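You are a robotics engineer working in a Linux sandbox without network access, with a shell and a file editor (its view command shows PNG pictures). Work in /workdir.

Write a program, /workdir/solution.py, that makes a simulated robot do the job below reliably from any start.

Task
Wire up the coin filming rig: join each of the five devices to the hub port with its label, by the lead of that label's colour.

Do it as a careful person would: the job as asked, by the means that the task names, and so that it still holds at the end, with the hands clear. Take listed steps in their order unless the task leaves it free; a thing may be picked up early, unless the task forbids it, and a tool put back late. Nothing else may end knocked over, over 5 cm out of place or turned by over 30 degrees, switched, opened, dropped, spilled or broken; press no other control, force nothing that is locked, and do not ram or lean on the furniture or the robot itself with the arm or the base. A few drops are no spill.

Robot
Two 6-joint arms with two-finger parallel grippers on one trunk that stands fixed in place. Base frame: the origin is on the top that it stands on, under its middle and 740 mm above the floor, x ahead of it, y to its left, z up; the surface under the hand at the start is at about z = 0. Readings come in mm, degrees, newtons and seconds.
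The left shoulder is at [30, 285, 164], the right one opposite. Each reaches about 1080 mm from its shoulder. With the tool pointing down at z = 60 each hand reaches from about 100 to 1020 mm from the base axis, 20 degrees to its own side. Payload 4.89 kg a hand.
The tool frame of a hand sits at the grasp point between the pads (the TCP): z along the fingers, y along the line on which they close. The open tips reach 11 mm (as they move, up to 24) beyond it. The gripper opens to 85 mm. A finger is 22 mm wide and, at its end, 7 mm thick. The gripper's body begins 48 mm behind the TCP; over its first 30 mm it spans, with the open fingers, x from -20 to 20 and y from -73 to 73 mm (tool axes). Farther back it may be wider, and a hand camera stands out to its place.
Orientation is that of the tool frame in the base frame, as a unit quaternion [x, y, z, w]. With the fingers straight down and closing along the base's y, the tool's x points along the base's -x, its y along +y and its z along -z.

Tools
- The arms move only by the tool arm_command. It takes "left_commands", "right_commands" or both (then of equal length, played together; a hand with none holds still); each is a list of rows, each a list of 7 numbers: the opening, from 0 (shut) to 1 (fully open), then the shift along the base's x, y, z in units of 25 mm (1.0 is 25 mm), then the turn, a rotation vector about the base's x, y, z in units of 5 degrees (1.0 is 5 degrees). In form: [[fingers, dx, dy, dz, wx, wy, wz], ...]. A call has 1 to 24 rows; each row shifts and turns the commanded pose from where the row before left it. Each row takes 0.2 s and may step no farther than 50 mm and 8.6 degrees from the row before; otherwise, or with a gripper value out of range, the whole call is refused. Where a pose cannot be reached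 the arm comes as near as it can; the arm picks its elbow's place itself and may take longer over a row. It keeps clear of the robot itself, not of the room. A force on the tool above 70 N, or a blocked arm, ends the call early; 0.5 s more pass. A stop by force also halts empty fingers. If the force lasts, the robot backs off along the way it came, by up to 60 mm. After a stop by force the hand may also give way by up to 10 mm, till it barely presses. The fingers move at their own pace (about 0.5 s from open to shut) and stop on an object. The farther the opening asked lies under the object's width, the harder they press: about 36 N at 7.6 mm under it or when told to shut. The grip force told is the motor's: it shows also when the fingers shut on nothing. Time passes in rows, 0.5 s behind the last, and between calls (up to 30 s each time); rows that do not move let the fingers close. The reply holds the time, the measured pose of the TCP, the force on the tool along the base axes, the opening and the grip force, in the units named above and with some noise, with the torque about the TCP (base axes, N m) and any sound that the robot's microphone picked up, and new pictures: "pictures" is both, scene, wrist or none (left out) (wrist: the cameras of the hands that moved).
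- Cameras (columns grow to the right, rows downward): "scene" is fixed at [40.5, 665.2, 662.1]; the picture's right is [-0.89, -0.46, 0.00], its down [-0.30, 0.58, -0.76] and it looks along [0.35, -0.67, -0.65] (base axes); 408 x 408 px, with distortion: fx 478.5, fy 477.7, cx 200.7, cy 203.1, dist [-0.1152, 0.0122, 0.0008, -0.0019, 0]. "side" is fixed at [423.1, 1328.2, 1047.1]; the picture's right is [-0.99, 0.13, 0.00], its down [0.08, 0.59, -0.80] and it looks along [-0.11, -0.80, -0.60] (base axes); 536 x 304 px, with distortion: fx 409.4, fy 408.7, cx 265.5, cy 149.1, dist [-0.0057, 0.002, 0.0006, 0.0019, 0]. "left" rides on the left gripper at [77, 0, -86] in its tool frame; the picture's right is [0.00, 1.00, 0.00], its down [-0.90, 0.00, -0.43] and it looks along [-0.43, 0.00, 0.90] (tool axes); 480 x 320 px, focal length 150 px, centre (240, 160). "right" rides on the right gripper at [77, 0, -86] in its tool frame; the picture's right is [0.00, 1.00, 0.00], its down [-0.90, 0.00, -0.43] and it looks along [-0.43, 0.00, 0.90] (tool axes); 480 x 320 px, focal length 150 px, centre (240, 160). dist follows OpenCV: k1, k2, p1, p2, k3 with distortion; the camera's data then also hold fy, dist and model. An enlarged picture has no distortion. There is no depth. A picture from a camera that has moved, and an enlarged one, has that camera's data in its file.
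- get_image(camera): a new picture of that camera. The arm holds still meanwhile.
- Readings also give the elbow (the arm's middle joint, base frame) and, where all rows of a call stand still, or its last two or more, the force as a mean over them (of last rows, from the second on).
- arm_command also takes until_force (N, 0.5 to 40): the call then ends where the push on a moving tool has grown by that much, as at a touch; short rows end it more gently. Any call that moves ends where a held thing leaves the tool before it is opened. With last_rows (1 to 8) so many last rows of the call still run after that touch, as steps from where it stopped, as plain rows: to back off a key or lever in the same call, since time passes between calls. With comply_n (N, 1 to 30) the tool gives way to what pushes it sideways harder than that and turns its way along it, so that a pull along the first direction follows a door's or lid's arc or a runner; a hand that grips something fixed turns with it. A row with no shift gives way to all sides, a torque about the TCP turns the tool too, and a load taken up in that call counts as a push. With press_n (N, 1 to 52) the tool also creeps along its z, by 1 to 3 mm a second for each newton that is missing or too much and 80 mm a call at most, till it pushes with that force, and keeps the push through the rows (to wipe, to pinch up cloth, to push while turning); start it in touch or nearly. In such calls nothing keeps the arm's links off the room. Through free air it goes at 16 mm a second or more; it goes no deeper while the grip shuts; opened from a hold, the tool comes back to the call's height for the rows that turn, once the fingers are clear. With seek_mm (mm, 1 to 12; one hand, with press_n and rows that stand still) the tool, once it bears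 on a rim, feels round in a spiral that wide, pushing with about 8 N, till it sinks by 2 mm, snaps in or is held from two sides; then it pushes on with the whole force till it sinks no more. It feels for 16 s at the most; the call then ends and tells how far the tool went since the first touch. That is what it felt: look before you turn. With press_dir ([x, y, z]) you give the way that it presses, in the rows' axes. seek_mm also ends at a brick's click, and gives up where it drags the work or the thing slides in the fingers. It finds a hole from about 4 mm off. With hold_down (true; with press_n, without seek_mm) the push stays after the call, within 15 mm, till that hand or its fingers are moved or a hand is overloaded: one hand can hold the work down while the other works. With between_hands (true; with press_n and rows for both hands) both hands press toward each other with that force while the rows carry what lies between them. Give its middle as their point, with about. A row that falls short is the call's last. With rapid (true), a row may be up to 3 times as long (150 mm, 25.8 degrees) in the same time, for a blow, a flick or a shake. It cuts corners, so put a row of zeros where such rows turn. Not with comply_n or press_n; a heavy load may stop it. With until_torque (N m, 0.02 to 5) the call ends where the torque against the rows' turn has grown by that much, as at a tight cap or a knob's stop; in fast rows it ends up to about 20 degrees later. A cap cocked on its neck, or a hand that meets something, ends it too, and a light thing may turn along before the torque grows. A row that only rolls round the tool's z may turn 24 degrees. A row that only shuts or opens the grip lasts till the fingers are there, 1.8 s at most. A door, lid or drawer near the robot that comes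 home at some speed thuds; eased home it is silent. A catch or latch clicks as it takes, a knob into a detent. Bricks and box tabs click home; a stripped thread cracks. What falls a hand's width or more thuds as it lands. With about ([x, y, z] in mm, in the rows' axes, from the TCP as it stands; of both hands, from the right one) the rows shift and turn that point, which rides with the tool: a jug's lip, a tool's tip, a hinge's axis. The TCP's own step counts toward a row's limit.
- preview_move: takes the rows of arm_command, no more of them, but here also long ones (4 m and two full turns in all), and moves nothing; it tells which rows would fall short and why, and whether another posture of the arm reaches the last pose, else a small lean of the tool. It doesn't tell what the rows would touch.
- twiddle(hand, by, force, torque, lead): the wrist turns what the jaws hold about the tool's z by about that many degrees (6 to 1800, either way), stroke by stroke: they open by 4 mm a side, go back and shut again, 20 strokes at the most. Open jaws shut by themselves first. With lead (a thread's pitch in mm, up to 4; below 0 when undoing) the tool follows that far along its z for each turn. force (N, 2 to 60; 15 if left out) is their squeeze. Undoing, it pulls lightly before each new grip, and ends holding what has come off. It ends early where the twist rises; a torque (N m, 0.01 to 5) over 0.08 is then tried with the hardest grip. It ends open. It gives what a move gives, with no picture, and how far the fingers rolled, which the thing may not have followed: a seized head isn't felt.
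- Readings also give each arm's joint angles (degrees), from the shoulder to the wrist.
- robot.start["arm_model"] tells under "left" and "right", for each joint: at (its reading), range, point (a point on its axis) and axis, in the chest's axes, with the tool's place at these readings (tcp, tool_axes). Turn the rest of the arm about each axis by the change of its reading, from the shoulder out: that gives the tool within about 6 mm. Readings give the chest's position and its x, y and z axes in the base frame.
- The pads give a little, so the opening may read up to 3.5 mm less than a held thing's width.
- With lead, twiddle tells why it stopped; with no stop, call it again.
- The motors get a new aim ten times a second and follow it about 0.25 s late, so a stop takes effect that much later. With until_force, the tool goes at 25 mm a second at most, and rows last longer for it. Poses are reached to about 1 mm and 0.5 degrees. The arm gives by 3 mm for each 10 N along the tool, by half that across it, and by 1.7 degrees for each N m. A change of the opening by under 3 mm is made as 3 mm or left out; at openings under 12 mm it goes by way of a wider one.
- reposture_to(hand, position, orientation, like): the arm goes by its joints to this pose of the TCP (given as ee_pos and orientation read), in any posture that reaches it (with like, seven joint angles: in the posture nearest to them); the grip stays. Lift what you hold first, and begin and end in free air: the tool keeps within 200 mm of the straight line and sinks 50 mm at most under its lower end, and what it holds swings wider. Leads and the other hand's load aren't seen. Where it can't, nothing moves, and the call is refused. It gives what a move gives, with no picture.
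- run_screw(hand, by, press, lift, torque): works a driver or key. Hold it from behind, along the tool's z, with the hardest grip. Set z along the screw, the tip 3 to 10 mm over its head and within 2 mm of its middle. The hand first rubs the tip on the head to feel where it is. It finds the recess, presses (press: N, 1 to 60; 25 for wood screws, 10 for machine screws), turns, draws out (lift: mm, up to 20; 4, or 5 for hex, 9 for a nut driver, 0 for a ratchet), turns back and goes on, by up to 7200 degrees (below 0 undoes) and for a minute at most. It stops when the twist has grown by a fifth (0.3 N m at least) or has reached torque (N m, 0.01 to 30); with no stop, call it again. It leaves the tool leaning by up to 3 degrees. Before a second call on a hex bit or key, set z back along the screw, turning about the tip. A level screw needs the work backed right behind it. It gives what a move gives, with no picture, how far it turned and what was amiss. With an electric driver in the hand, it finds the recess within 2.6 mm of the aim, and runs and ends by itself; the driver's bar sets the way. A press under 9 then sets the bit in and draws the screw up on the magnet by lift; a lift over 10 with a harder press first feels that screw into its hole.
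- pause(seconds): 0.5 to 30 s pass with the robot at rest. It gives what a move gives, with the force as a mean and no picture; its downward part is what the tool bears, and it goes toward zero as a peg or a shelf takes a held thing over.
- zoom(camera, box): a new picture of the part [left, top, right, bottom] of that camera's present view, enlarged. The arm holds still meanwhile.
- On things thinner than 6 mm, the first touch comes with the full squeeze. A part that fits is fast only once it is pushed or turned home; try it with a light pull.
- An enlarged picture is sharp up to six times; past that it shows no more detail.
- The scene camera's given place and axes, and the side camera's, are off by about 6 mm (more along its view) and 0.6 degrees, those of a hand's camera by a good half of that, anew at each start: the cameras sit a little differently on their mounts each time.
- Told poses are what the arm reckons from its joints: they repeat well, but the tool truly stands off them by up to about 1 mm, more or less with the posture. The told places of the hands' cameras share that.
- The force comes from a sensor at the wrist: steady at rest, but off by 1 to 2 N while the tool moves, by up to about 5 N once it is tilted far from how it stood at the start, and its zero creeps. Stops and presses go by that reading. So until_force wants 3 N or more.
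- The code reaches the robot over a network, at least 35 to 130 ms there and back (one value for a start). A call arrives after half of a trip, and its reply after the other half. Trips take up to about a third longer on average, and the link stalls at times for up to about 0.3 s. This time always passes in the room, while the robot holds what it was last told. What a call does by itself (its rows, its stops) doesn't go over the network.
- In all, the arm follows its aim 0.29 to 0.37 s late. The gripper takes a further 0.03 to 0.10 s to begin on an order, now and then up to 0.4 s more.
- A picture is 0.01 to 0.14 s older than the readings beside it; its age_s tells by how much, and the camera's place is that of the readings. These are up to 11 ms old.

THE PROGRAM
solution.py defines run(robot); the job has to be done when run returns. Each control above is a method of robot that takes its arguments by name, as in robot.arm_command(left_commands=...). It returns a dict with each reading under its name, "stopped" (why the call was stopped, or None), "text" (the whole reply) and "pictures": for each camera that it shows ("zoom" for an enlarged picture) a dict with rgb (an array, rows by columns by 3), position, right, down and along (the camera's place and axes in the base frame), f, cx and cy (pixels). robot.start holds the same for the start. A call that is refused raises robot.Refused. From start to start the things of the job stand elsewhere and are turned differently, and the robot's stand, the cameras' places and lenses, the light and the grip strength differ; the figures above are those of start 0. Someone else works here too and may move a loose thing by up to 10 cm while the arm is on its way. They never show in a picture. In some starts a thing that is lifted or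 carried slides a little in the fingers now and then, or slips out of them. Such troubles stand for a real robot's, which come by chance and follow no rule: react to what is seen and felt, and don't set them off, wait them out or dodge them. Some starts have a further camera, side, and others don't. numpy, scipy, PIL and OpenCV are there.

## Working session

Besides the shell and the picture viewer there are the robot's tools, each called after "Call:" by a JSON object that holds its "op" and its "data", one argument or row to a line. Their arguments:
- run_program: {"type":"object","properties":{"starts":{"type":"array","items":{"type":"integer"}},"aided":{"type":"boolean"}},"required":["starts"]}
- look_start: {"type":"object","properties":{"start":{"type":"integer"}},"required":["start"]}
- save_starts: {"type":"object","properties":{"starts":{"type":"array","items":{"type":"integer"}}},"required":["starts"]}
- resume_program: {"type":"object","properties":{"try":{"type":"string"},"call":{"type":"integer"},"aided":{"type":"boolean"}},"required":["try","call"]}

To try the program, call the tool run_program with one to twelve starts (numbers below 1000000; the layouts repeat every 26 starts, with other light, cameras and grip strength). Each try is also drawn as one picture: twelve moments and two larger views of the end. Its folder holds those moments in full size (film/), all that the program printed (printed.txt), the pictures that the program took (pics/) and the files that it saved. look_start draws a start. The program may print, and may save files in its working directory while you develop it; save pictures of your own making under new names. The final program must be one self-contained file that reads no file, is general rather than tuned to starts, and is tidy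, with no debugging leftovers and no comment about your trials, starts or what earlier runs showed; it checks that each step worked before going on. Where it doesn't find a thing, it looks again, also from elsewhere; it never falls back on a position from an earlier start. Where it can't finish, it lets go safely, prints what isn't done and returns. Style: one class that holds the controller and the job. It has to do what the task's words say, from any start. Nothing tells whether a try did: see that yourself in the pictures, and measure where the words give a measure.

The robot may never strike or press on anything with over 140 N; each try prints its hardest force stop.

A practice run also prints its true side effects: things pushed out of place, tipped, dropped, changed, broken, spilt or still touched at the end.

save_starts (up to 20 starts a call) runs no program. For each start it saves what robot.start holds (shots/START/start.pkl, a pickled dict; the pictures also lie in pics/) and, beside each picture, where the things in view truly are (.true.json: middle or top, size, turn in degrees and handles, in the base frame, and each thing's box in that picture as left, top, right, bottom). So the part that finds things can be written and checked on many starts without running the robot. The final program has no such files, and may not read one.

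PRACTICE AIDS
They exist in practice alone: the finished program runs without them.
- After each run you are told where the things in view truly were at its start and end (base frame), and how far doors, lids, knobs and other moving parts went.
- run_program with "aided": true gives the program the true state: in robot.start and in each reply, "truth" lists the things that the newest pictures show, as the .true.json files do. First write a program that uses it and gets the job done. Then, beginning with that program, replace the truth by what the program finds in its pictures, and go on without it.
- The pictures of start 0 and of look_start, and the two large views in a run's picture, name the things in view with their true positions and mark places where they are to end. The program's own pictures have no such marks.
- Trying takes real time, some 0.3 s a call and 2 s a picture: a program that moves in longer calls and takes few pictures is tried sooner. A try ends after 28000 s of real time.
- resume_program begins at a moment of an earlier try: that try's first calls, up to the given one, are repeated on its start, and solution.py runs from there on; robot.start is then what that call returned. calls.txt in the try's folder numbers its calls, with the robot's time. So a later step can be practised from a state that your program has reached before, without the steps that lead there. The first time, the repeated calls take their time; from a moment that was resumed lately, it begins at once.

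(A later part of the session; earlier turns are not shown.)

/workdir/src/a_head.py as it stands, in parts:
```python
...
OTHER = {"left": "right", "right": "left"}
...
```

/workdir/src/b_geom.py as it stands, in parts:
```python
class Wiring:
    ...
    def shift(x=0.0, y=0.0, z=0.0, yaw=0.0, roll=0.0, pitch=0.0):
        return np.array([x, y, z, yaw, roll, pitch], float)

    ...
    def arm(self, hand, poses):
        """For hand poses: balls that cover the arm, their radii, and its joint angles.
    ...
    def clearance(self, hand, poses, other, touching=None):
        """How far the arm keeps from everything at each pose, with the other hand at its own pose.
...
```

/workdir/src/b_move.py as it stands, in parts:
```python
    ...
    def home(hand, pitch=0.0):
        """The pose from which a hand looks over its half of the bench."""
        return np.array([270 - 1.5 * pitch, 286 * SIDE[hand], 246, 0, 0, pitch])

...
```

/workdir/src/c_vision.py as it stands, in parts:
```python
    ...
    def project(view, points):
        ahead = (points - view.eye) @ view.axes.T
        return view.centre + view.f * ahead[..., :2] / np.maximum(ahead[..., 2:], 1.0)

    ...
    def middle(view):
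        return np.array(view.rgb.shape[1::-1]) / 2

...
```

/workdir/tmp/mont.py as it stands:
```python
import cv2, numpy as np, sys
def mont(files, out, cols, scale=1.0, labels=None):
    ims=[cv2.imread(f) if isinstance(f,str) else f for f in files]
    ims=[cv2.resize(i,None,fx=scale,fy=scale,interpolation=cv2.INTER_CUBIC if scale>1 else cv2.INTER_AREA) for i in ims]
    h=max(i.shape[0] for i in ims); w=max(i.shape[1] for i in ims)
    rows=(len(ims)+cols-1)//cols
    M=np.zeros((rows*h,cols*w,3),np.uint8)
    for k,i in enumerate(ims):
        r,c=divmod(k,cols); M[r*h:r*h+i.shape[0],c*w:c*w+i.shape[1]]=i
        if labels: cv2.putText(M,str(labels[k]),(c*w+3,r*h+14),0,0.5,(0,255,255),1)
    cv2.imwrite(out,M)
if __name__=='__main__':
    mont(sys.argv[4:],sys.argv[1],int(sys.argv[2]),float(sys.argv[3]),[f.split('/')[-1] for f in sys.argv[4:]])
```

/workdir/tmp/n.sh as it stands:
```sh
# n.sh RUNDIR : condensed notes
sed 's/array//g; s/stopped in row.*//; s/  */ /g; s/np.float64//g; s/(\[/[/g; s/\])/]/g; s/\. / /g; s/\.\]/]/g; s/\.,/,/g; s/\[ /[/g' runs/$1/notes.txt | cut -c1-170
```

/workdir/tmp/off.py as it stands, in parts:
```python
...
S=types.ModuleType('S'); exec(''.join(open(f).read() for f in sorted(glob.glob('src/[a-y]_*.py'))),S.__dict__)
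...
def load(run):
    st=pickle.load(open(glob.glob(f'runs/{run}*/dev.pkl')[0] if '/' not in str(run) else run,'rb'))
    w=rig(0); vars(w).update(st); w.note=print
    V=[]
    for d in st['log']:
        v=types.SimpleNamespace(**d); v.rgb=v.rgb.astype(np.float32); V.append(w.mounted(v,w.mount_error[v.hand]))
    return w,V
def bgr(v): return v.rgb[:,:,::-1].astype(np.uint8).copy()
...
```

View /workdir/runs/025_start3/film.png

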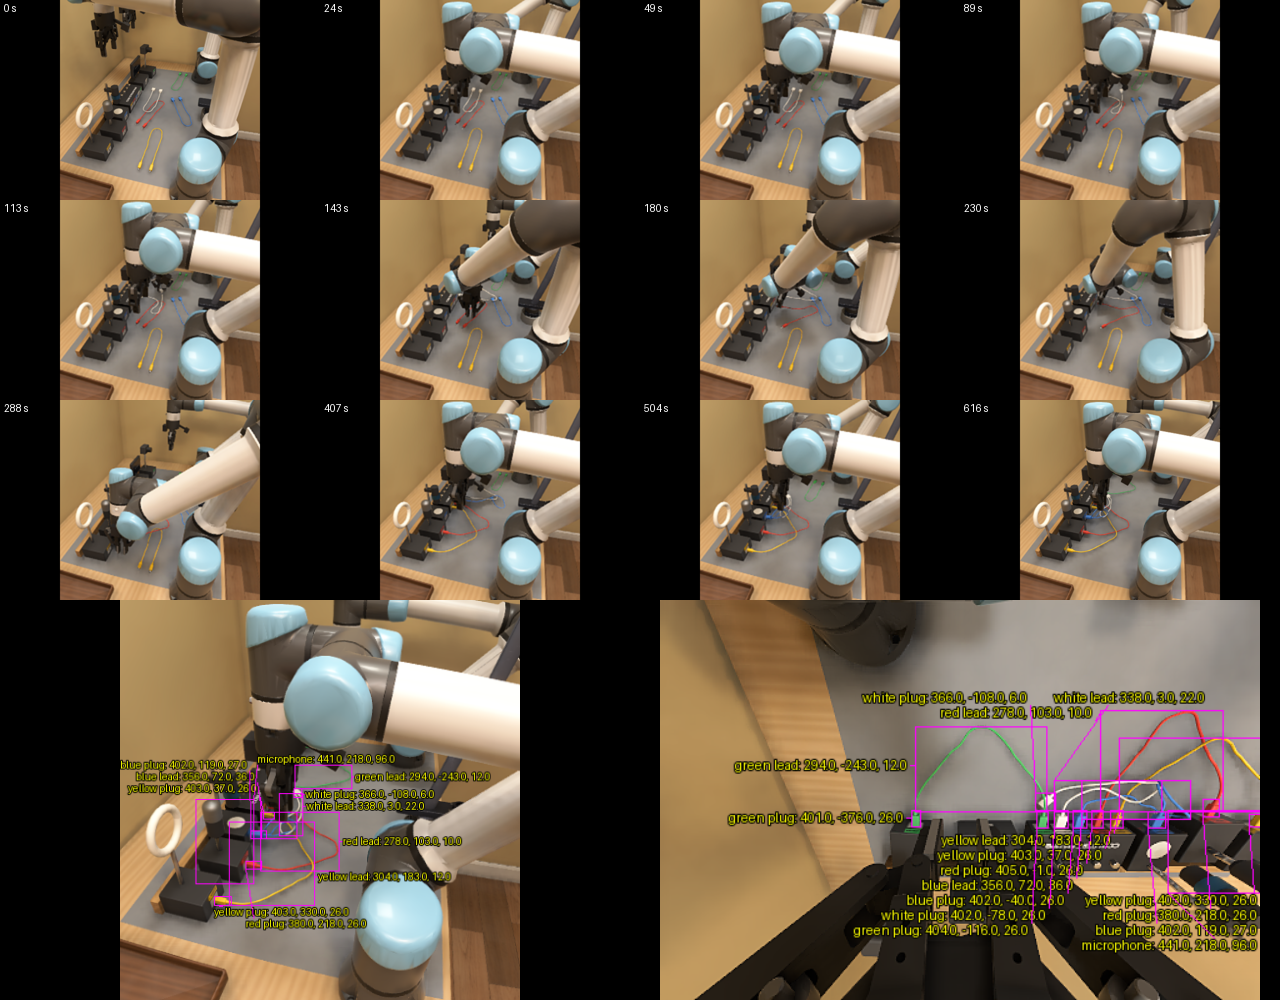

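```bash
cd /workdir && cat tmp/off.py; sh tmp/n.sh 025_start7 | grep -vE "loose|\] plug |slip" | cut -c1-150 | tail -42
```

```text
import sys,pickle,json,glob,types,time; sys.path.insert(0,'tmp')
import numpy as np, cv2
from mont import mont
from tr import truth
np.set_printoptions(suppress=True,precision=2,linewidth=200)
S=types.ModuleType('S'); exec(''.join(open(f).read() for f in sorted(glob.glob('src/[a-y]_*.py'))),S.__dict__)
def rig(s):
    st=pickle.load(open(f'shots/{s}/start.pkl','rb'))
    return S.Wiring(types.SimpleNamespace(start=st))
def load(run):
    st=pickle.load(open(glob.glob(f'runs/{run}*/dev.pkl')[0] if '/' not in str(run) else run,'rb'))
    w=rig(0); vars(w).update(st); w.note=print
    V=[]
    for d in st['log']:
        v=types.SimpleNamespace(**d); v.rgb=v.rgb.astype(np.float32); V.append(w.mounted(v,w.mount_error[v.hand]))
    return w,V
def bgr(v): return v.rgb[:,:,::-1].astype(np.uint8).copy()
def wire(w,v,im,lo,hi,pose,col=(0,255,255)):
    c=np.array([[x,y,z] for x in(lo[0],hi[0]) for y in(lo[1],hi[1]) for z in(lo[2],hi[2])],float)
    P=w.place(c,pose)
    if ((P-v.eye)@v.axes[2]).min()<20: return
    uv=w.project(v,P)
    for a in range(8):
        for b in(1,2,4):
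            if not a&b: cv2.line(im,tuple(np.int32(uv[a])),tuple(np.int32(uv[a|b])),col,1)
[39] {'h': [392, -38, -1], 'y': [398, 322, 5], 'r': [414, 220, -1], 'b': [413, 120, -1], 'g': [408, -372, -2], 'w': [414, -230, 1]} [415.58 -39.68] {'
[44] plan plug_step red red [323 170 112] 2.4 0.0 (12, 'left', [0, 0, -15], [270, -286], -4, [323, 170, 112], [382, 221, -1])
[67] port [414.17 219.54 26 0.44] [0.58 -0.65 1.86] 1.0
[78] pushed [1.42 -0.23 0 -0.21 -0.03 0.17] snap [-1.4, 0.9, -0.1]
[84] plan plug_step white white [327 -368 -92] 2.32 0.0 (20, 'right', [0, 0, -15], [270, 286], -6, [327, -368, -92], [387, -231, 1])
[106] port [414.72 -230.28 26 0.76] [0.54 -0.23 -0.49] 1.0
[115] pushed [1.03 0.28 0.12 -0.16 0.16 0.56] snap [-1.9, -0.3, 0.5]
[122] plan plug_step white hub [352 -328 -62] 2.09 0.0 (20, 'right', [0, 0, -15], [270, 286], -4, [352, -328, -62], [364, -75, -1])
[146] port [392.33 -75.48 26 -1.49] [1.11 0.06 -0.15] 1.0
[157] pushed [5.23 -1.79 -0.22 -0.14 -0.02 0.21] snap [8.1, -4.2, -1.8]
[164] plan plug_step red hub [386 197 47] 1.95 0.08 (12, 'left', [0, 0, -25], [270, -286], 11, [386, 197, 47], [366, -1, -1])
[180] SETBACK the left arm was stopped on its way (
[190] plan plug_step blue blue [272 -119 -91] 2.22 0.01 (17, 'left', [0, 0, -20], [270, -286], 1, [272, -119, -91], [386, 121, -1])
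[216] port [414.13 119.44 26 0.17] [0.67 -0.97 1.53] 1.0
[226] pushed [1.95 0.19 -0.65 -0.13 0.23 0.87] snap [-2.4, -0.7, 0.1]
[233] plan plug_step blue hub [219 -113 -91] 2.23 0.01 (17, 'right', [0, 0, -15], [270, 286], -2, [219, -113, -91], [371, -39, -1])
[256] port [397.22 -39.83 26 0.48] [-0.26 -0.45 1.96] 1.0
[268] pushed [19.28 -0.19 -0.56 -0.11 0.19 0.79] snap [-1.8, 0.0, -0.3]
[275] plan shift_step red hub [384 196 -134] 1.79 0.06 (12, 'left', [180, -8, -20], [270, -286], 63, [384, 196, -134], [335, -9, -92])
[287] blocked 12.13
[287] SETBACK something lies beside the red lead
[294] plan plug_step yellow hub [226 358 104] 2.4 0.0 (12, 'left', [0, 0, -25], [270, -286], -1, [226, 358, 104], [387, 36, 0])
[323] port [415.08 36.55 26 -0.89] [0.22 0.42 -1.37] 1.0
[334] pushed [1.24 -0.75 -0.06 -0.32 0.38 0.35] snap [-2.3, 0.5, 0.0]
[341] plan plug_step yellow yellow [208 258 84] 2.4 0.0 (12, 'left', [0, 0, -15], [270, -286], -6, [208, 258, 84], [370, 320, 5])
[365] port [398.6 321.7 26 4.48] [0.25 -0.24 -0.03] 1.0
[376] pushed [15.41 0.71 -0.53 0.06 0.24 0.61] snap [-2.6, 1.8, 0.1]
[383] plan plug_step green hub [304 -493 -76] 2.34 0.03 (16, 'left', [0, 0, -11], [560, -300], 23, [304, -493, -76], [382, -116, -1])
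[418] port [414.92 -116.4 26 -0.04] [1.97 -0.17 0.85] 1.0
[429] pushed [0.84 0 1.14 -0.16 0.36 0.89] snap [-1.9, 0.2, 0.8]
[440] plan plug_step red hub [388 219 -7] 1.31 0.08 (12, 'left', [0, 0, -15], [270, -286], -2, [388, 219, -7], [383, -2, -0])
[444] lost [390.42 213.88 6 9.91 0.03 -0 ] 0.1
[444] SETBACK the red plug is not as it was seen
[447] plan shift_step green green [265 -453 -87] 2.4 0.0 (5, 'right', [0, 0, -10], [270, 286], 14, [213, -243, -80], [204, -78, -80])
[479] plan plug_step green green [276 -279 -83] 2.4 0.0 (16, 'right', [0, 0, -11], [270, 286], 1, [276, -279, -83], [377, -371, -2])
[501] port [408.48 -371.65 26 -1.74] [0.4 0.2 0.42] 1.0
[512] pushed [6.52 -0.37 -1.03 0.23 -0.09 0.67] snap [-13.4, 1.7, 14.8]
[529] filled 9
```

```bash
cd /workdir && cat tmp/mont.py tmp/sh.py tmp/pl.py; python3 - <<'EOF'
import sys; sys.path.insert(0,'tmp')
from off import *
w,V=load('runs/025_start7/dev.pkl')
print([(i,v.tag[:9],v.hand[0],round(v.clock)) for i,v in enumerate(V) if 160<v.clock<190 or 270<v.clock<292 or 436<v.clock<446 or v.clock>515])
EOF
```

```text
import cv2, numpy as np, sys
def mont(files, out, cols, scale=1.0, labels=None):
    ims=[cv2.imread(f) if isinstance(f,str) else f for f in files]
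    ims=[cv2.resize(i,None,fx=scale,fy=scale,interpolation=cv2.INTER_CUBIC if scale>1 else cv2.INTER_AREA) for i in ims]
    h=max(i.shape[0] for i in ims); w=max(i.shape[1] for i in ims)
    rows=(len(ims)+cols-1)//cols
    M=np.zeros((rows*h,cols*w,3),np.uint8)
    for k,i in enumerate(ims):
        r,c=divmod(k,cols); M[r*h:r*h+i.shape[0],c*w:c*w+i.shape[1]]=i
        if labels: cv2.putText(M,str(labels[k]),(c*w+3,r*h+14),0,0.5,(0,255,255),1)
    cv2.imwrite(out,M)
if __name__=='__main__':
    mont(sys.argv[4:],sys.argv[1],int(sys.argv[2]),float(sys.argv[3]),[f.split('/')[-1] for f in sys.argv[4:]])
import sys; sys.path.insert(0,'tmp')
from off import *
w,V=load(sys.argv[1]); idx=eval(sys.argv[2]); cols=int(sys.argv[3]) if len(sys.argv)>3 else 3; sc=float(sys.argv[4]) if len(sys.argv)>4 else 1
mont([bgr(V[i]) for i in idx],'tmp/m1.png',cols,sc,[f"{i%len(V)} {V[i].tag} {V[i].clock}" for i in idx])
# replay the planner on a logged survey: pl.py RUNDIR clock
import sys; sys.path.insert(0,'tmp')
from off import *
def at(run,clock,filled=None):
    w,V=load(f'runs/{run}/dev.pkl'); w.random=np.random.default_rng(0); w.misses=[]
    L=[v for v in V if v.tag=='look_round' and v.clock<clock+0.6][-8:]
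    if filled is not None: w.filled=set(filled)
    pass
    w.pose={h:w.home(h) for h in S.HANDS}
    return w,L
if __name__=='__main__':
    w,L=at(sys.argv[1],float(sys.argv[2]),eval(sys.argv[3]) if len(sys.argv)>3 else None)
    t=time.time(); ch=[w.chart(L[:4]),w.chart(L[4:])]; plugs=w.loose_plugs(ch); print(time.time()-t,[(p.colour,p.pose[[0,1,3]].round(),round(p.quality,2)) for p in plugs])
    t=time.time(); w.choose(plugs); print(time.time()-t)
    for p in plugs:
        t=time.time(); st=w.shift_step(p); print(p.colour,p.pose[[0,1,3]].round(),p.costs.min().round(),st and (st.width,st.hand,st.grasp[3:],round(st.cost),st.pose[[0,1,3]].round(),st.goal[[0,1,3]].round()),round(time.time()-t,1))
    t=time.time(); print('ends',[(p.colour,p.pose[[0,1,3]].round()) for p in w.loose_ends(ch)],time.time()-t)
[(59, 'look_roun', 'l', 164), (60, 'look_roun', 'l', 164), (61, 'look_roun', 'l', 164), (62, 'look_roun', 'l', 164), (63, 'look_roun', 'r', 164), (64, 'look_roun', 'r', 164), (65, 'look_roun', 'r', 164), (66, 'look_roun', 'r', 164), (67, 'measure_p', 'l', 169), (68, 'measure_p', 'l', 171), (69, 'ends_in_h', 'l', 178), (70, 'look_roun', 'l', 190), (71, 'look_roun', 'l', 190), (72, 'look_roun', 'l', 190), (73, 'look_roun', 'l', 190), (74, 'look_roun', 'r', 190), (75, 'look_roun', 'r', 190), (76, 'look_roun', 'r', 190), (77, 'look_roun', 'r', 190), (96, 'look_roun', 'l', 275), (97, 'look_roun', 'l', 275), (98, 'look_roun', 'l', 275), (99, 'look_roun', 'l', 275), (100, 'look_roun', 'r', 275), (101, 'look_roun', 'r', 275), (102, 'look_roun', 'r', 275), (103, 'look_roun', 'r', 275), (104, 'measure_p', 'l', 281), (105, 'measure_p', 'l', 283), (145, 'look_roun', 'l', 440), (146, 'look_roun', 'l', 440), (147, 'look_roun', 'l', 440), (148, 'look_roun', 'l', 440), (149, 'look_roun',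 'r', 440), (150, 'look_roun', 'r', 440), (151, 'look_roun', 'r', 440), (152, 'look_roun', 'r', 440), (153, 'measure_p', 'l', 444), (176, 'look_roun', 'l', 519), (177, 'look_roun', 'l', 519), (178, 'look_roun', 'l', 519), (179, 'look_roun', 'l', 519), (180, 'look_roun', 'r', 519), (181, 'look_roun', 'r', 519), (182, 'look_roun', 'r', 519), (183, 'look_roun', 'r', 519), (184, 'look_roun', 'l', 523), (185, 'look_roun', 'l', 523), (186, 'look_roun', 'l', 523), (187, 'look_roun', 'l', 523), (188, 'look_roun', 'r', 526), (189, 'look_roun', 'r', 526), (190, 'look_roun', 'r', 526), (191, 'look_roun', 'r', 526)]
```

```bash
cd /workdir && cat src/c_vision.py
```

```text
    # ------------------------------------------------------------------ pictures

    def zoom(self, hand, middle, width):
        """An enlarged picture of a hand camera; middle and width are in pixels of the whole view."""
        whole = self.robot.start["pictures"][hand]["rgb"].shape[1::-1]
        size = np.array([3, 2]) * int(np.clip(width, whole[0] / 6 + 1, whole[0]) / 3)
        corner = np.clip(np.asarray(middle) - size / 2, 0, whole - size).astype(int)
        reply = self.robot.zoom(camera=hand, box=[*corner.tolist(), *(corner + size).tolist()])
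        return self.view(hand, reply["pictures"]["zoom"], self.state[hand + "_ee_pos"])

    def look(self, hand, point, span):
        """An enlarged picture that is about span mm wide at this point."""
        whole = dict(self.robot.start["pictures"][hand])
        tool = Rotation.from_quat(self.state[hand + "_orientation"]).as_matrix()
        whole["right"], whole["down"], whole["along"] = self.mount_axes[hand] @ tool.T
        view = self.view(hand, whole, self.state[hand + "_ee_pos"])
        point = np.asarray(point, float)[:3]
        return self.zoom(hand, self.project(view, point), span / self.pixel_size(view, point))

    def view(self, hand, picture, tcp):
        """A picture of a hand camera together with where that camera truly was."""
        view = SimpleNamespace(
            hand=hand, tcp=np.array(tcp, float), rgb=picture["rgb"].astype(np.float32),
            told=np.array([picture["right"], picture["down"], picture["along"]], float),
            f=picture["f"], centre=np.array([picture["cx"], picture["cy"]], float))
        return self.mounted(view, self.mount_error[hand])

    def mounted(self, view, error):
        """Place a view's camera, given the shift and turn of the camera on its mount."""
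        view.eye = view.tcp + (self.mount_place[view.hand] + error[:3]) @ view.told
        view.axes = Rotation.from_rotvec(error[3:], degrees=True).as_matrix() @ view.told
        return view

    @staticmethod
    def project(view, points):
        ahead = (points - view.eye) @ view.axes.T
        return view.centre + view.f * ahead[..., :2] / np.maximum(ahead[..., 2:], 1.0)

    @staticmethod
    def pixel_size(view, points):
        """Millimetres per pixel at these points."""
        return (points - view.eye) @ view.axes[2] / view.f

    @staticmethod
    def sample(image, pixels):
        """Interpolated values of a one-channel image; NaN outside it."""
        return ndimage.map_coordinates(image, [pixels[..., 1] - 0.5, pixels[..., 0] - 0.5],
                                       order=1, cval=np.nan)

    def colour_at(self, view, points):
        pixels = self.project(view, points)
        return np.stack([self.sample(view.rgb[..., k], pixels) for k in range(3)], -1)

    def edges(self, image, pixels, normals, reach):
        """The steepest fall of the image along each normal: its pixel and how far it falls."""
        steps = np.arange(-reach - 1.5, reach + 1.6, 0.5)
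        profile = self.sample(image, pixels[:, None] + steps[:, None] * normals[:, None])
        fall = ndimage.gaussian_filter1d(profile[:, :-2] - profile[:, 2:], 1.2, axis=1)
        fall = np.where(np.isnan(fall).any(1, keepdims=True), 0.0, fall)
        steps = steps[1:-1]
        peak = 1 + np.argmax((fall * np.exp(-0.5 * (steps / (reach + 1)) ** 2))[:, 1:-1], 1)
        before, top, after = (fall[np.arange(len(peak)), peak + k] for k in (-1, 0, 1))
        between = 0.5 * (before - after) / np.minimum(before - 2 * top + after, -1e-9)
        offset = steps[peak] + 0.5 * np.clip(between, -1, 1)
        return pixels + offset[:, None] * normals, top

    # ------------------------------------------------------------------ finding ports

    @staticmethod
    def port_outline(offsets):
        """Points on the rims of the plates and labels of a box, and their outward normals."""
        points, normals = [], []
        for offset in offsets:
            for (width, height), rise in ((PLATE, 0), (LABEL, LABEL_RISE)):
                for sign in (-1, 1):
                    for t in np.linspace(3 - width / 2, width / 2 - 3, 10):
                        points.append([0, offset + t, rise + sign * height / 2])
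                        normals.append([0, 0, sign])
                    for t in np.linspace(3 - height / 2, height / 2 - 3, 6):
                        points.append([0, offset + sign * width / 2, rise + t])
                        normals.append([0, sign, 0])
        return np.array(points, float), np.array(normals, float)

    def fit_ports(self, view, pose, offsets):
        """Fit a box's pose to the rims of its plates and labels.

        Gives the pose, the share of the rims that was seen, and the edges it rests on.
        """
        image = np.log(view.rgb.max(2) + 25)
        rim, outward = self.port_outline(offsets)
        pose, height_doubt = np.array(pose, float), 0.02 if view.hand in self.calibrated else 8
        for reach in (2.5, 1.5, 1.0, 0.7):
            pixels = self.project(view, self.place(rim, pose))
            along = self.project(view, self.place(rim + np.cross(outward, [1, 0, 0]), pose))
            normals = (along - pixels)[:, ::-1] * [1, -1]
            out = self.project(view, self.place(rim + outward, pose)) - pixels
            normals *= (np.sign(np.sum(normals * out, 1)) /
                        np.maximum(np.linalg.norm(normals, axis=1), 1e-9))[:, None]
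            scale = max(self.pixel_size(view, pose[:3]), 0.1)
            found, fall = self.edges(image, pixels, normals, max(reach / scale, 1.5))
            seen = fall > 0.05
            if seen.sum() < 20:
                return pose, 0.0, None
            edges = (rim[seen], found[seen], normals[seen])

            def misfit(free):
                return np.r_[self.rim_misfit(view, [*free, 0, 0], *edges),
                             (free[2] - PORT_HEIGHT) / height_doubt]

            fit = least_squares(misfit, pose[:4], loss="soft_l1", f_scale=0.4)
            pose[:4] = fit.x
        close = np.abs(fit.fun[:-1]) < max(0.9, 0.45 / scale)
        return pose, close.sum() / len(rim), tuple(part[close] for part in edges)

    def rim_misfit(self, view, pose, rim, found, normals):
        return np.sum((self.project(view, self.place(rim, pose)) - found) * normals, 1)

    def label_colour(self, view, port):
        """The colour of a port's label, judged against the grey plate under it."""
        spots = np.array([[0, t, z] for t in np.linspace(-12, 12, 9) for z in (-5, -4, 4, 5)])
        label = self.colour_at(view, self.place(spots + [0, 0, LABEL_RISE], port))
        plate = self.colour_at(view, self.place(spots * [1, 1, 1.6], port))
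        tint = np.median(np.nan_to_num(label), 0) / (np.median(np.nan_to_num(plate), 0) + 1)
        return self.colour_name(tint)

    @staticmethod
    def colour_name(rgb):
        hue, saturation, _ = cv2.cvtColor(np.float32(rgb)[None, None], cv2.COLOR_RGB2HSV)[0, 0]
        if saturation < 0.28:
            return "white"
        return min(HUES, key=lambda colour: abs((hue - HUES[colour] + 180) % 360 - 180))

    def spot_ports(self, view):
        """All ports in a view, as (quality, colour, pose): a light plate under a label, on black."""
        image = cv2.GaussianBlur(np.log(view.rgb.max(2) + 25), (0, 0), 0.8)
        spots = np.mgrid[220:520:1.5, -640:640:2.5, PORT_HEIGHT:PORT_HEIGHT + 1].reshape(3, -1).T
        spots = spots[np.isfinite(self.sample(image, self.project(view, spots)))]
        level = [self.sample(image, self.project(view, spots + [0, 0, z]))
                 for z in (-7, 7, -15, 30.5)]
        spots = spots[np.minimum(level[0], level[1]) - np.maximum(level[2], level[3]) > 0.2]
        rim, outward = self.port_outline([0])
        probes = np.vstack([rim[::2] - 1.8 * outward[::2], rim[::2] + 1.8 * outward[::2]])
        yaws = np.arange(-48, 49, 8)
        scores = np.zeros((len(yaws), len(spots)))
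        for score, yaw in zip(scores, yaws):
            values = self.sample(image, self.project(
                view, spots[:, None] + self.place(probes, [0, 0, 0, yaw, 0, 0])))
            step = np.nan_to_num(np.subtract(*np.split(values, 2, axis=1)))
            score[:] = np.clip(step, -0.3, 0.3).mean(1)
        ports = []
        while len(spots) and scores.max() > 0.13:
            turn, best = np.unravel_index(scores.argmax(), scores.shape)
            pose, quality, _ = self.fit_ports(view, [*spots[best], yaws[turn], 0, 0], [0])
            if quality > 0.7:
                ports.append((quality, self.label_colour(view, pose), pose))
            scores[:, np.linalg.norm(spots - spots[best], axis=1) < 22] = 0
        return ports

    # ------------------------------------------------------------------ finding plugs

    @staticmethod
    def likeness(rgb, colour):
        """An image that is high where a picture shows this colour."""
        red, green, blue = np.moveaxis(rgb, 2, 0)
        if colour == "white":
            return 0.7 * np.log(rgb.min(2) + 25)
        excess = {"red": red - green, "yellow": np.minimum(red, green) - blue,
                  "blue": blue - red, "green": green - np.maximum(red, blue)}[colour]
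        return excess / (rgb.max(2) + 25)

    def outline(self, view, colour, pose):
        """Points along the outline of a plug's housing, in the plug's frame, and their normals.

        The points lie on the box that is left of the housing without its rounding.
        """
        width, rounding, _ = PLUGS[colour]
        half = np.array([HOUSING_LENGTH, width, HOUSING_HEIGHT]) / 2 - rounding
        corners = half * (np.indices((2, 2, 2)).reshape(3, -1).T * 2 - 1)
        pixels = self.project(view, self.place(corners, pose))
        hull = cv2.convexHull(pixels.astype(np.float32), returnPoints=False)[:, 0]
        points, normals = [], []
        for a, b in zip(hull, np.roll(hull, -1)):
            along = pixels[b] - pixels[a]
            length = np.linalg.norm(along) + 1e-9
            count = int(length * self.pixel_size(view, pose[:3]) / 1.2) + 1
            for share in (np.arange(count) + 0.5) / count:
                points.append(corners[a] + share * (corners[b] - corners[a]))
                normals.append([along[1] / length, -along[0] / length])
        points, normals = np.array(points), np.array(normals)
        sleeve = self.place(np.linspace([-13, 0, 0], [-30, 0, 0], 12), pose)
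        rims = self.rim_pixels(view, colour, pose, points, normals)
        apart = np.linalg.norm(rims[:, None] - self.project(view, sleeve), axis=2).min(1)
        free = apart * self.pixel_size(view, pose[:3]) > 4.2
        return points[free], normals[free]

    def rim_pixels(self, view, colour, pose, points, normals):
        points = self.place(points, pose)
        rounding = PLUGS[colour][1] / self.pixel_size(view, points)
        return self.project(view, points) + rounding[:, None] * normals

    def fit_plug(self, views, colour, pose, doubt, reaches=(3.0, 2.0, 1.2, 0.8)):
        """Fit a plug's pose to its outline. Gives the pose and the share of the outline seen.

        doubt tells how far the pose may be off: along, across and over the plug, then in yaw,
        roll and pitch.
        """
        images = [np.maximum(self.likeness(view.rgb, colour), 0) for view in views]
        guess, change = np.array(pose, float), np.zeros(6)

        def changed(change):
            return np.r_[self.place(change[:3] * doubt[:3], guess),
                         guess[3:] + change[3:] * doubt[3:]]

        for reach in reaches:
            pose, edges, total = changed(change), [], 0
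            for view, image in zip(views, images):
                points, normals = self.outline(view, colour, pose)
                scale = max(self.pixel_size(view, pose[:3]), 0.1)
                found, fall = self.edges(image, self.rim_pixels(view, colour, pose, points, normals),
                                         normals, max(reach / scale, 1.5))
                seen = fall > 0.02
                edges.append((view, points[seen], normals[seen], found[seen], 0.12 + 0.4 * scale))
                total += len(points)

            def misfit(change):
                pose = changed(change)
                return np.concatenate([
                    np.sum((self.rim_pixels(view, colour, pose, points, normals) - found) * normals, 1)
                    * self.pixel_size(view, guess[:3]) / noise
                    for view, points, normals, found, noise in edges])

            change = least_squares(lambda free: np.r_[np.arcsinh(misfit(free) / reach), free / reach * 2],
                                   change, xtol=1e-3).x
        return changed(change), np.sum(np.abs(misfit(change)) < 2.5) / max(total, 1)

    def chart(self, views):
        """Where views from one place show each lead on the bench: maps with a cell per mm."""
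        cells = np.moveaxis(np.mgrid[0:BENCH[0], -BENCH[1]:BENCH[1], 6:7][..., 0], 0, -1)
        chart = SimpleNamespace(views=views, seen=np.zeros(cells.shape[:2], bool),
                                masks={colour: np.zeros(cells.shape[:2], bool) for colour in COLOURS})
        bare = cells[..., 0] < self.bench[0] + 15
        for name, box in self.boxes.items():
            local = (cells - box[:3]) @ self.axes(box)
            bare &= (local[..., 0] < -1) | (np.abs(local[..., 1]) > BOXES[name][1] + 12)
        for view in views:
            pixels = np.float32(self.project(view, cells) - 0.5)
            seen = (pixels > 0).all(2) & (pixels < 2 * self.middle(view) - 1).all(2)
            if not seen.any():
                continue
            part = ndimage.find_objects(seen.astype(int))[0]
            seen = seen[part] & bare[part]
            chart.seen[part] |= seen
            flat = cv2.remap(view.rgb, pixels[part], None, cv2.INTER_LINEAR,
                             borderMode=cv2.BORDER_REFLECT)
            flat = cv2.GaussianBlur(flat, (0, 0), 0.7)
            hue, saturation, _ = cv2.split(cv2.cvtColor(flat, cv2.COLOR_RGB2HSV))
            for colour in COLOURS:
                level = self.likeness(flat, colour)
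                level -= level.min()
                relief = level - cv2.medianBlur(np.uint8(np.minimum(level * 150, 255)), 71) / 150
                if colour == "white":
                    relief *= saturation < 0.33
                else:
                    relief *= np.abs((hue - HUES[colour] + 180) % 360 - 180) < HUE_SPREAD[colour]
                least = np.maximum(LEAST_RELIEF[colour], 0.45 * cv2.dilate(relief, np.ones((7, 7))))
                chart.masks[colour][part] |= seen & (relief > least)
        return chart

    @staticmethod
    def middle(view):
        return np.array(view.rgb.shape[1::-1]) / 2

    @staticmethod
    def lookup(mask, points):
        """The values of a chart's map under these points; 0 off the chart."""
        cells = np.moveaxis(points[..., :2] + [0, BENCH[1]], -1, 0)
        return ndimage.map_coordinates(np.asarray(mask, np.float32), cells, order=1)

    def spot_plugs(self, chart, colour):
        """All plugs of a colour that lie on a chart, as (quality, pose)."""
        width, mask = PLUGS[colour][0], chart.masks[colour]
        depth = ndimage.distance_transform_edt(ndimage.binary_closing(mask, iterations=2))
        cores = np.argwhere((depth > 4) & (depth > cv2.dilate(depth, np.ones((5, 5))) - 1))
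        spots = np.c_[cores - [0, BENCH[1]], np.full(len(cores), 6.0)][::2]
        yaws = np.arange(-180, 180, 8)
        turns = self.axes([[0, 0, 0, yaw, 0, 0] for yaw in yaws])

        def share(image, alongs, acrosses):
            offsets = np.array([[s, t, 0] for s in alongs for t in acrosses], float)
            points = spots[:, None, None] + np.einsum("tij,nj->tni", turns, offsets)
            return self.lookup(image, points).mean(2)

        housing = share(mask, range(-11, 12, 2), np.linspace(1.5 - width / 2, width / 2 - 1.5, 4))
        flanks = share(mask, range(-12, 13, 4), (-width / 2 - 6, width / 2 + 6))
        neck = share(mask, (-21, -25), (-7, 7)) + share(mask, (21, 25), (-7, 7))
        tail, nose = share(mask, range(-28, -16, 2), (0,)), share(mask, range(20, 32, 2), (0,))
        scores = (housing - flanks - 0.3 * neck + 0.4 * (tail - nose)) * (housing > 0.7) * (tail > 0.3)
        plugs = []
        while len(spots) and scores.max() > 0.75:
            best, turn = np.unravel_index(scores.argmax(), scores.shape)
            view = min(chart.views, key=lambda view: np.max(
                np.abs(self.project(view, spots[best]) / self.middle(view) - 1)))
            pose, quality = self.fit_plug([view], colour, [*spots[best], yaws[turn], 0, 0], LYING)
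            if quality > 0.45:
                plugs.append((quality + scores.max(), pose))
            apart = np.abs((spots - spots[best]) @ turns[turn])
            scores[(apart[:, 0] < 26) & (apart[:, 1] < width)] = 0
        return plugs

    def trace(self, chart, colour, plug):
        """Poses every 5 mm along the lead behind a plug, as far as a chart shows it."""
        ridge = cv2.GaussianBlur(np.float32(chart.masks[colour]), (0, 0), 1.5)
        behind = np.outer(np.arange(-2, -25, -2), [1, 0, 0])
        poses = [self.beside(self.shift(*plug[:2], 6, plug[3]), self.shift(-20))]
        while len(poses) < 130:
            turns = [poses[-1] + self.shift(yaw=yaw) for yaw in (0, -4, 4, -9, 9, -15, 15, -22, 22)]
            shares = self.lookup(ridge, np.array([self.place(behind, turn) for turn in turns])).mean(1)
            if shares.max() < 0.25:
                break
            poses.append(self.beside(turns[shares.argmax()], self.shift(-5)))
        return poses
```

```bash
cd /workdir && python3 tmp/sh.py runs/025_start7/dev.pkl "[68,69,105,153,176,177]" 3 0.9; python3 -c "
import sys; sys.path.insert(0,'tmp')
from off import *
w,V=load('runs/025_start7/dev.pkl'); print(V[68].rgb.shape); print(w.boxes['red'])"; grep -n "17[0-9]\]\|18[0-9]\]" runs/025_start7/notes.txt | cut -c1-330
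```

```text
(320, 480, 3)
[414.59 219.32  26.     0.44   0.     0.  ]
21:[171] loose [385.73 197.01   6.64  49.04   6.79  -2.06] 0.96
22:[171] plug [385.73 197.01   6.64  49.04   6.79  -2.06] 0.96
23:[180] SETBACK the left arm was stopped on its way (stopped in row 2 (left hand): the force on the tool changed by as much as was asked; the commanded pose now lies on the row's line, as far along as the tool got)
```

View /workdir/tmp/m1.png

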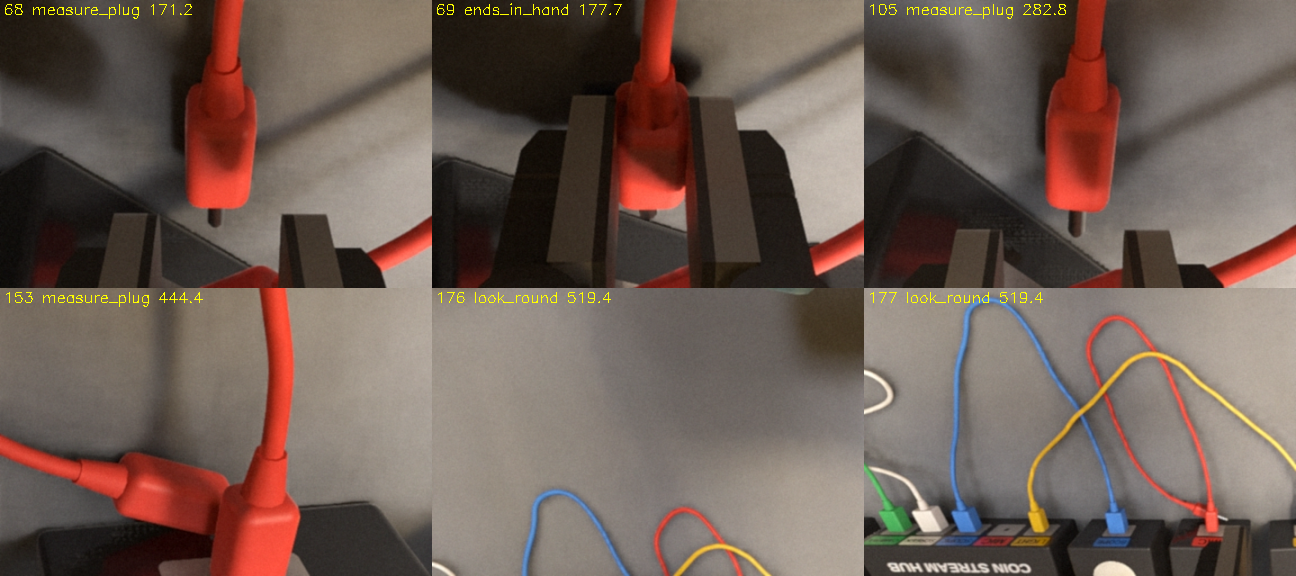

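```bash
cd /workdir && sh tmp/n.sh 025_start1 | grep -vE "loose|\] plug |slip|\] port|pushed.*snap|inspect" | sed 's/(\([0-9]*\), .\(left\|right\).,/(\1 \2/; s/plan //; s/_step//' | cut -c1-140; sh tmp/n.sh 025_start17 | grep -vE "loose|\] plug |slip|\] port|pushed.*snap|inspect" | sed 's/(\([0-9]*\), .\(left\|right\).,/(\1 \2/; s/plan //; s/_step//' | cut -c1-140
```

```text
[44] {'h': [364, 60, -1], 'r': [365, 319, 0], 'y': [343, 428, 11], 'b': [343, 220, -2], 'g': [354, -279, 3], 'w': [348, -134, 1]} [365.17 59
[48] plug red hub [223 304 98] 2.4 0.0 (12 left [0, 0, -15], [270, -286], -4, [223, 304, 98], [332, 98, -1])
[60] blocked 16.78
[60] SETBACK something lies beside the red lead
[68] plug blue blue [153 55 -119] 2.4 0.0 (17 left [0, 0, -15], [270, -286], 2, [153, 55, -119], [316, 221, -2])
[109] plug blue hub [122 90 -122] 2.4 0.0 (17 left [0, 0, -15], [270, -286], -1, [122, 90, -122], [337, 60, -1])
[152] plug green hub [178 -209 -120] 2.35 0.02 (16 left [0, 0, -25], [270, -286], 6, [178, -209, -120], [334, -16, -1])
[195] plug green green [141 -183 -125] 2.36 0.02 (16 left [0, 0, -15], [560, -300], 10, [141, -183, -125], [323, -280, 3])
[245] plug red hub [222 311 101] 2.4 0.0 (12 left [0, 0, -15], [270, -286], -4, [222, 311, 101], [333, 97, 0])
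[256] blocked 15.53
[256] SETBACK something lies beside the red lead
[264] plug white white [218 -105 -101] 2.0 0.1 (20 right [0, 0, -15], [270, 286], -2, [218, -105, -101], [321, -134, 1])
[316] plug red red [230 264 98] 2.11 0.0 (12 left [0, 0, -8], [270, -286], 0, [230, 264, 98], [333, 319, 0])
[348] pushed [-0.02 0.14 -1.03 0.44 0.18 0.45] [-2.3, -0.2, -1.7]
[351] entered True -0.17 [0.7, -0.1, 0.1]
[354] pushed [0.5 0.33 -1.34 0.11 0.55 1.48] [-0.7, 1.1, -0.3]
[370] pushed [-5.58 -0.44 1.21 0.46 0.37 0.1 ] [0.1, -0.5, -0.2]
[374] entered False -4.59 [0.6, -0.6, -0.3]
[382] SETBACK the red port of the microphone is not where it was
[402] plug red red [176 215 118] 2.24 0.0 (12 left [0, 0, -8], [270, -286], 1, [176, 215, 118], [334, 320, 0])
[442] shift red hub [234 264 103] 2.34 0.09 (5 left [0, 0, -10], [270, -286], -1, [248, 228, 129], [220, 223, 139])
[471] shift yellow hub [297 414 115] 2.38 0.0 (12 left [0, -8, -20], [270, -286], 37, [297, 414, 115], [215, 377, 151])
[492] SETBACK the left arm was stopped on its way (
[504] shift red hub [200 242 -46] 1.51 0.0 (12 left [180, 0, -20], [270, -286], 7, [200, 242, -46], [231, 121, -71])
[538] shift red hub [192 153 -222] 2.02 0.07 (5 left [0, 0, 0], [270, -286], 11, [223, 128, -191], [211, 54, -169])
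[573] plug red hub [151 90 -185] 2.11 0.0 (12 left [0, 0, -15], [270, -286], -2, [151, 90, -185], [333, 99, -1])
[618] shift yellow yellow [247 417 116] 2.4 0.0 (12 left [0, 8, -20], [270, -286], 19, [247, 417, 116], [364, 590, 46])
[646] SETBACK the left arm was stopped on its way (
[667] shift yellow hub [293 422 110] 2.38 0.0 None
[667] shift yellow yellow [246 418 95] 2.4 0.0 (5 left [-180, 0, 0], [270, -286], 30, [256, 257, 149], [267, 132, 149])
[695] plug yellow hub [282 342 98] 2.4 0.0 (12 left [0, 0, -25], [270, -286], 4, [282, 342, 98], [339, 135, 0])
[734] plug yellow yellow [229 297 99] 2.4 0.0 (12 right [0, 0, -4], [560, 300], 28, [229, 297, 99], [315, 423, 11])
[800] shift white hub [354 10 -85] 1.89 0.0 None
[812] shift white hub [355 10 -86] 2.18 0.0 None
[812] filled 9
[38] {'h': [365, -40, 0], 'b': [365, 120, -1], 'y': [359, 322, 3], 'r': [365, 220, -1], 'g': [349, -373, -17], 'w': [366, -230, 1]} [366.12 
[43] plug white hub [306 -279 -89] 2.38 0.0 (20 right [0, 0, -15], [270, 286], 6, [306, -279, -89], [338, -79, 0])
[82] plug white white [260 -280 -89] 2.18 0.08 (20 right [0, 0, -15], [270, 286], -5, [260, -280, -89], [339, -231, 1])
[122] plug yellow yellow [261 307 100] 2.4 0.01 (12 left [0, 0, -8], [270, -286], 0, [261, 307, 100], [331, 321, 3])
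[161] plug yellow hub [306 314 96] 2.28 0.05 (12 left [0, 0, -15], [270, -286], 7, [306, 314, 96], [339, 36, 0])
[174] blocked 10.84
[174] SETBACK something lies beside the yellow lead
[181] plug blue hub [275 -21 -109] 2.4 0.0 (17 right [0, 0, -15], [270, 286], -1, [275, -21, -109], [341, -40, 0])
[221] plug blue blue [321 -47 -68] 2.13 0.06 (17 left [0, 0, -20], [270, -286], 8, [321, -47, -68], [338, 121, -1])
[232] blocked 14.0
[232] SETBACK something lies beside the blue lead
[240] plug red hub [237 59 -103] 1.86 0.0 (12 left [0, 0, -15], [270, -286], -1, [237, 59, -103], [338, -2, -0])
[255] opening 0.0
[255] SETBACK the fingers have not closed on the red lead as they should
[263] plug red hub [248 90 89] 2.03 0.0 (12 left [0, 0, -15], [270, -286], -1, [248, 90, 89], [338, -2, -0])
[271] lost [248.05 96.21 4.95 86.58 -7.02 -4.46] 0.51
[271] SETBACK the red plug is not as it was seen
[275] plug yellow hub [307 314 97] 2.23 0.06 (12 left [0, 0, -20], [270, -286], 10, [307, 314, 97], [342, 36, -0])
[287] blocked 10.19
[287] SETBACK something lies beside the yellow lead
[295] plug blue blue [321 -44 -69] 2.02 0.08 (17 left [0, 0, -20], [270, -286], 10, [321, -44, -69], [338, 121, -1])
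[306] blocked 14.08
[306] SETBACK something lies beside the blue lead
[313] shift blue blue [322 -46 -69] 1.96 0.09 (5 left [0, 0, 0], [270, -286], 9, [272, -7, 3], [260, 25, 3])
[340] plug blue blue [320 1 -39] 2.38 0.01 (17 left [0, 0, -20], [270, -286], 0, [320, 1, -39], [338, 121, -1])
[376] shift yellow hub [307 315 97] 2.16 0.06 (5 left [0, 0, 0], [270, -286], 8, [301, 172, 65], [267, 168, 65])
[403] shift yellow hub [341 315 60] 1.58 0.14 (5 left [0, 0, 0], [270, -286], 7, [268, 208, 48], [223, 129, 48])
[430] plug yellow hub [340 228 29] 2.4 0.0 (12 left [0, 0, -20], [270, -286], 3, [340, 228, 29], [342, 36, -0])
[465] plug red hub [249 147 100] 2.26 0.06 (12 left [0, 0, -15], [270, -286], -1, [249, 147, 100], [337, -1, -1])
[477] blocked 10.89
[477] SETBACK something lies beside the red lead
[485] shift green hub [256 -495 -99] 2.4 0.01 (5 right [0, 0, -20], [270, 286], 11, [251, -321, -87], [277, -158, -87])
[517] plug green hub [262 -331 -108] 2.4 0.0 (16 right [0, 0, -15], [270, 286], -4, [262, -331, -108], [337, -115, -1])
[558] plug green green [221 -302 -76] 2.4 0.03 (16 left [0, 0, -6], [560, -300], 28, [221, -302, -76], [319, -363, -17])
[607] plug red red [239 122 91] 2.23 0.16 (12 left [0, 0, -15], [270, -286], -3, [239, 122, 91], [333, 221, -1])
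[619] blocked 2.9
[646] shift red hub [316 253 91] 2.4 0.0 (5 left [0, 0, 0], [270, -286], 9, [303, 186, 58], [280, 166, 64])
[671] shift red hub [334 253 79] 2.4 0.01 (5 left [0, 0, 0], [270, -286], 12, [293, 181, 34], [266, 167, 38])
[696] shift red hub [328 237 75] 2.29 0.05 (5 left [0, 0, 0], [270, -286], 7, [306, 187, 50], [279, 194, 58])
[721] shift red hub [325 233 71] 2.24 0.06 (5 left [0, 0, 0], [270, -286], 6, [299, 186, 45], [273, 194, 54])
[746] shift red hub [326 219 72] 1.87 0.12 (5 left [0, 0, 0], [270, -286], 7, [308, 184, 49], [269, 141, 58])
[772] plug red hub [318 146 39] 1.99 0.0 (12 left [0, 0, -15], [270, -286], -1, [318, 146, 39], [336, -2, 0])
[816] filled 10
```

```bash
cd /workdir && cat > tmp/t3.py <<'EOF'
import sys; sys.path.insert(0,'tmp')
from off import *
ims=[];lab=[]
for run,clocks in (('025_start1',(60,256)),('025_start17',(174,232,255,477))):
    w,V=load(f'runs/{run}/dev.pkl')
    for c in clocks:
        v=[v for v in V if v.tag=='measure_plug' and v.clock<c][-1]
        p=v.pose-w.shift(z=25)
        print(run,c,p.round(1),w.arm(v.hand,p)[2].round(1),w.clearance(v.hand,p,w.home(S.OTHER[v.hand])))
        ims.append(bgr(v));lab.append(f'{run} {c}')
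mont(ims,'tmp/m1.png',3,0.8,lab)
EOF
python3 tmp/t3.py; grep -n " 5[0-9]\.[0-9] s\| 6[0-2]\.[0-9] s" runs/025_start1/calls.txt
```

```text
025_start1 60 [222.6 301.6   3.6  95.5  -0.3 -14.9] [[ 15.7 -20.4 158.8 133.2 104.  111.9]] [-100.]
025_start1 256 [222.4 306.7   4.7  99.9  -0.7 -15.9] [[ 15.2 -20.2 158.3 131.9 104.7 116. ]] [45.93]
025_start17 174 [303.2 310.5   4.8  98.    0.2 -15.2] [[  9.5  -7.  150.8 139.  104.5 108.1]] [9.73]
025_start17 232 [319.1 -43.8   4.6 -70.    0.3 -19.3] [[ 41.6  18.6 131.9 167.8  81.2 -27.1]] [5.22]
025_start17 255 [ 235.7   64.4    3.1 -104.9   -0.3  -15.1] [[ 33.4   2.9 146.3 153.9  75.6 -70.8]] [44.77]
025_start17 477 [248.2 147.1   5.5 103.9   0.6 -16. ] [[ 39.3   4.6 136.3 127.5  99.1 144.1]] [46.8]
43:43 54.9 s arm_command
44:44 54.9 s zoom
45:45 56.5 s arm_command
46:46 56.6 s zoom
47:47 58.0 s arm_command
48:48 59.3 s arm_command
49:49 60.2 s arm_command
50:50 61.7 s arm_command
```

View /workdir/tmp/m1.png

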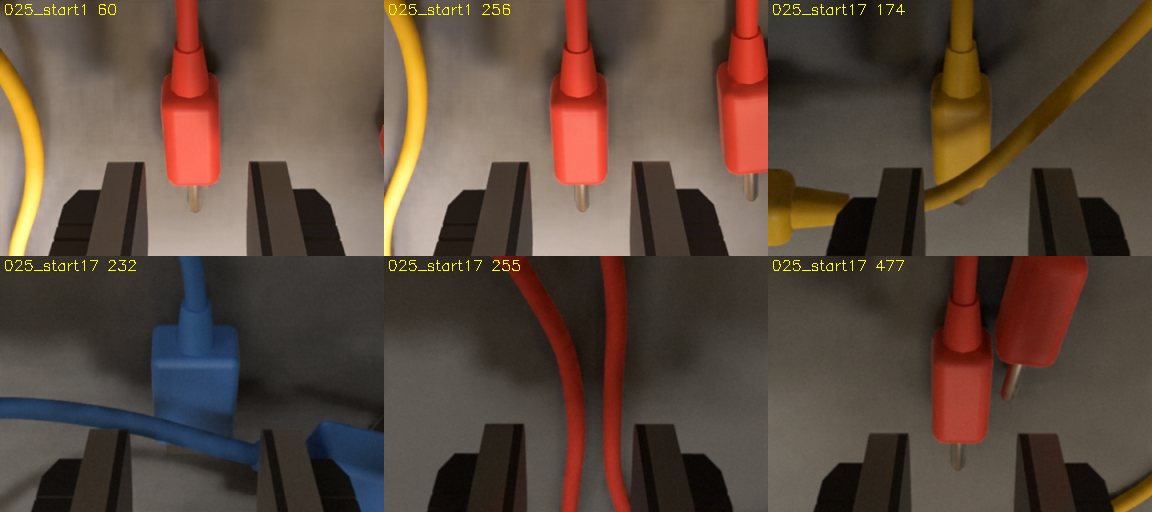

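```bash
cd /workdir && cat > tmp/t3.py <<'EOF'
import sys; sys.path.insert(0,'tmp')
from off import *
w,V=load(f'runs/025_start1/dev.pkl')
L=[i for i,v in enumerate(V) if v.tag=='look_round']
pick=[]
for c in (245,264,316,800):
    pick.append([i for i in L if V[i].clock<c+.6][-8:])
def top(w,views,x0=60,x1=430,y0=-420,y1=480,s=1.0):
    cells=np.moveaxis(np.mgrid[x1:x0:-1/s,y1:y0:-1/s,6:7][...,0],0,-1)
    out=np.zeros(cells.shape[:2]+(3,),np.uint8); best=np.full(cells.shape[:2],1e9)
    for v in views:
        px=np.float32(w.project(v,cells)-.5); ok=(px>0).all(2)&(px<2*w.middle(v)-1).all(2)
        d=np.linalg.norm(cells-v.eye,axis=2); ok&=d<best; best[ok]=d[ok]
        out[ok]=cv2.remap(bgr(v),px,None,cv2.INTER_LINEAR)[ok]
    return out
if __name__=='__main__':
    mont([top(w,[V[i] for i in p],s=.7) for p in pick],'tmp/m1.png',2,1,[V[p[0]].clock for p in pick])
EOF
python3 tmp/t3.py
cat > tmp/tops.py <<'EOF'
# tops.py RUN clock,clock,... [scale] [cols]: top views of the surveys
import sys; sys.path.insert(0,'tmp')
from off import *
def top(w,views,x0=40,x1=440,y0=-480,y1=500,s=1.0):
    cells=np.moveaxis(np.mgrid[x1:x0:-1/s,y1:y0:-1/s,6:7][...,0],0,-1)
    out=np.zeros(cells.shape[:2]+(3,),np.uint8); best=np.full(cells.shape[:2],1e9)
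    for v in views:
        px=np.float32(w.project(v,cells)-.5); ok=(px>0).all(2)&(px<2*w.middle(v)-1).all(2)
        d=np.linalg.norm(cells-v.eye,axis=2); ok&=d<best; best[ok]=d[ok]
        out[ok]=cv2.remap(bgr(v),px,None,cv2.INTER_LINEAR)[ok]
    return out
if __name__=='__main__':
    w,V=load(f'runs/{sys.argv[1]}/dev.pkl'); L=[v for v in V if v.tag=='look_round']
    P=[[v for v in L if v.clock<float(c)+.6][-8:] for c in sys.argv[2].split(',')]
    mont([top(w,p,s=float(sys.argv[3]) if len(sys.argv)>3 else .6) for p in P],'tmp/m1.png',int(sys.argv[4]) if len(sys.argv)>4 else 2,1,[round(p[0].clock) for p in P])
EOF
```

```text
(no output)
```

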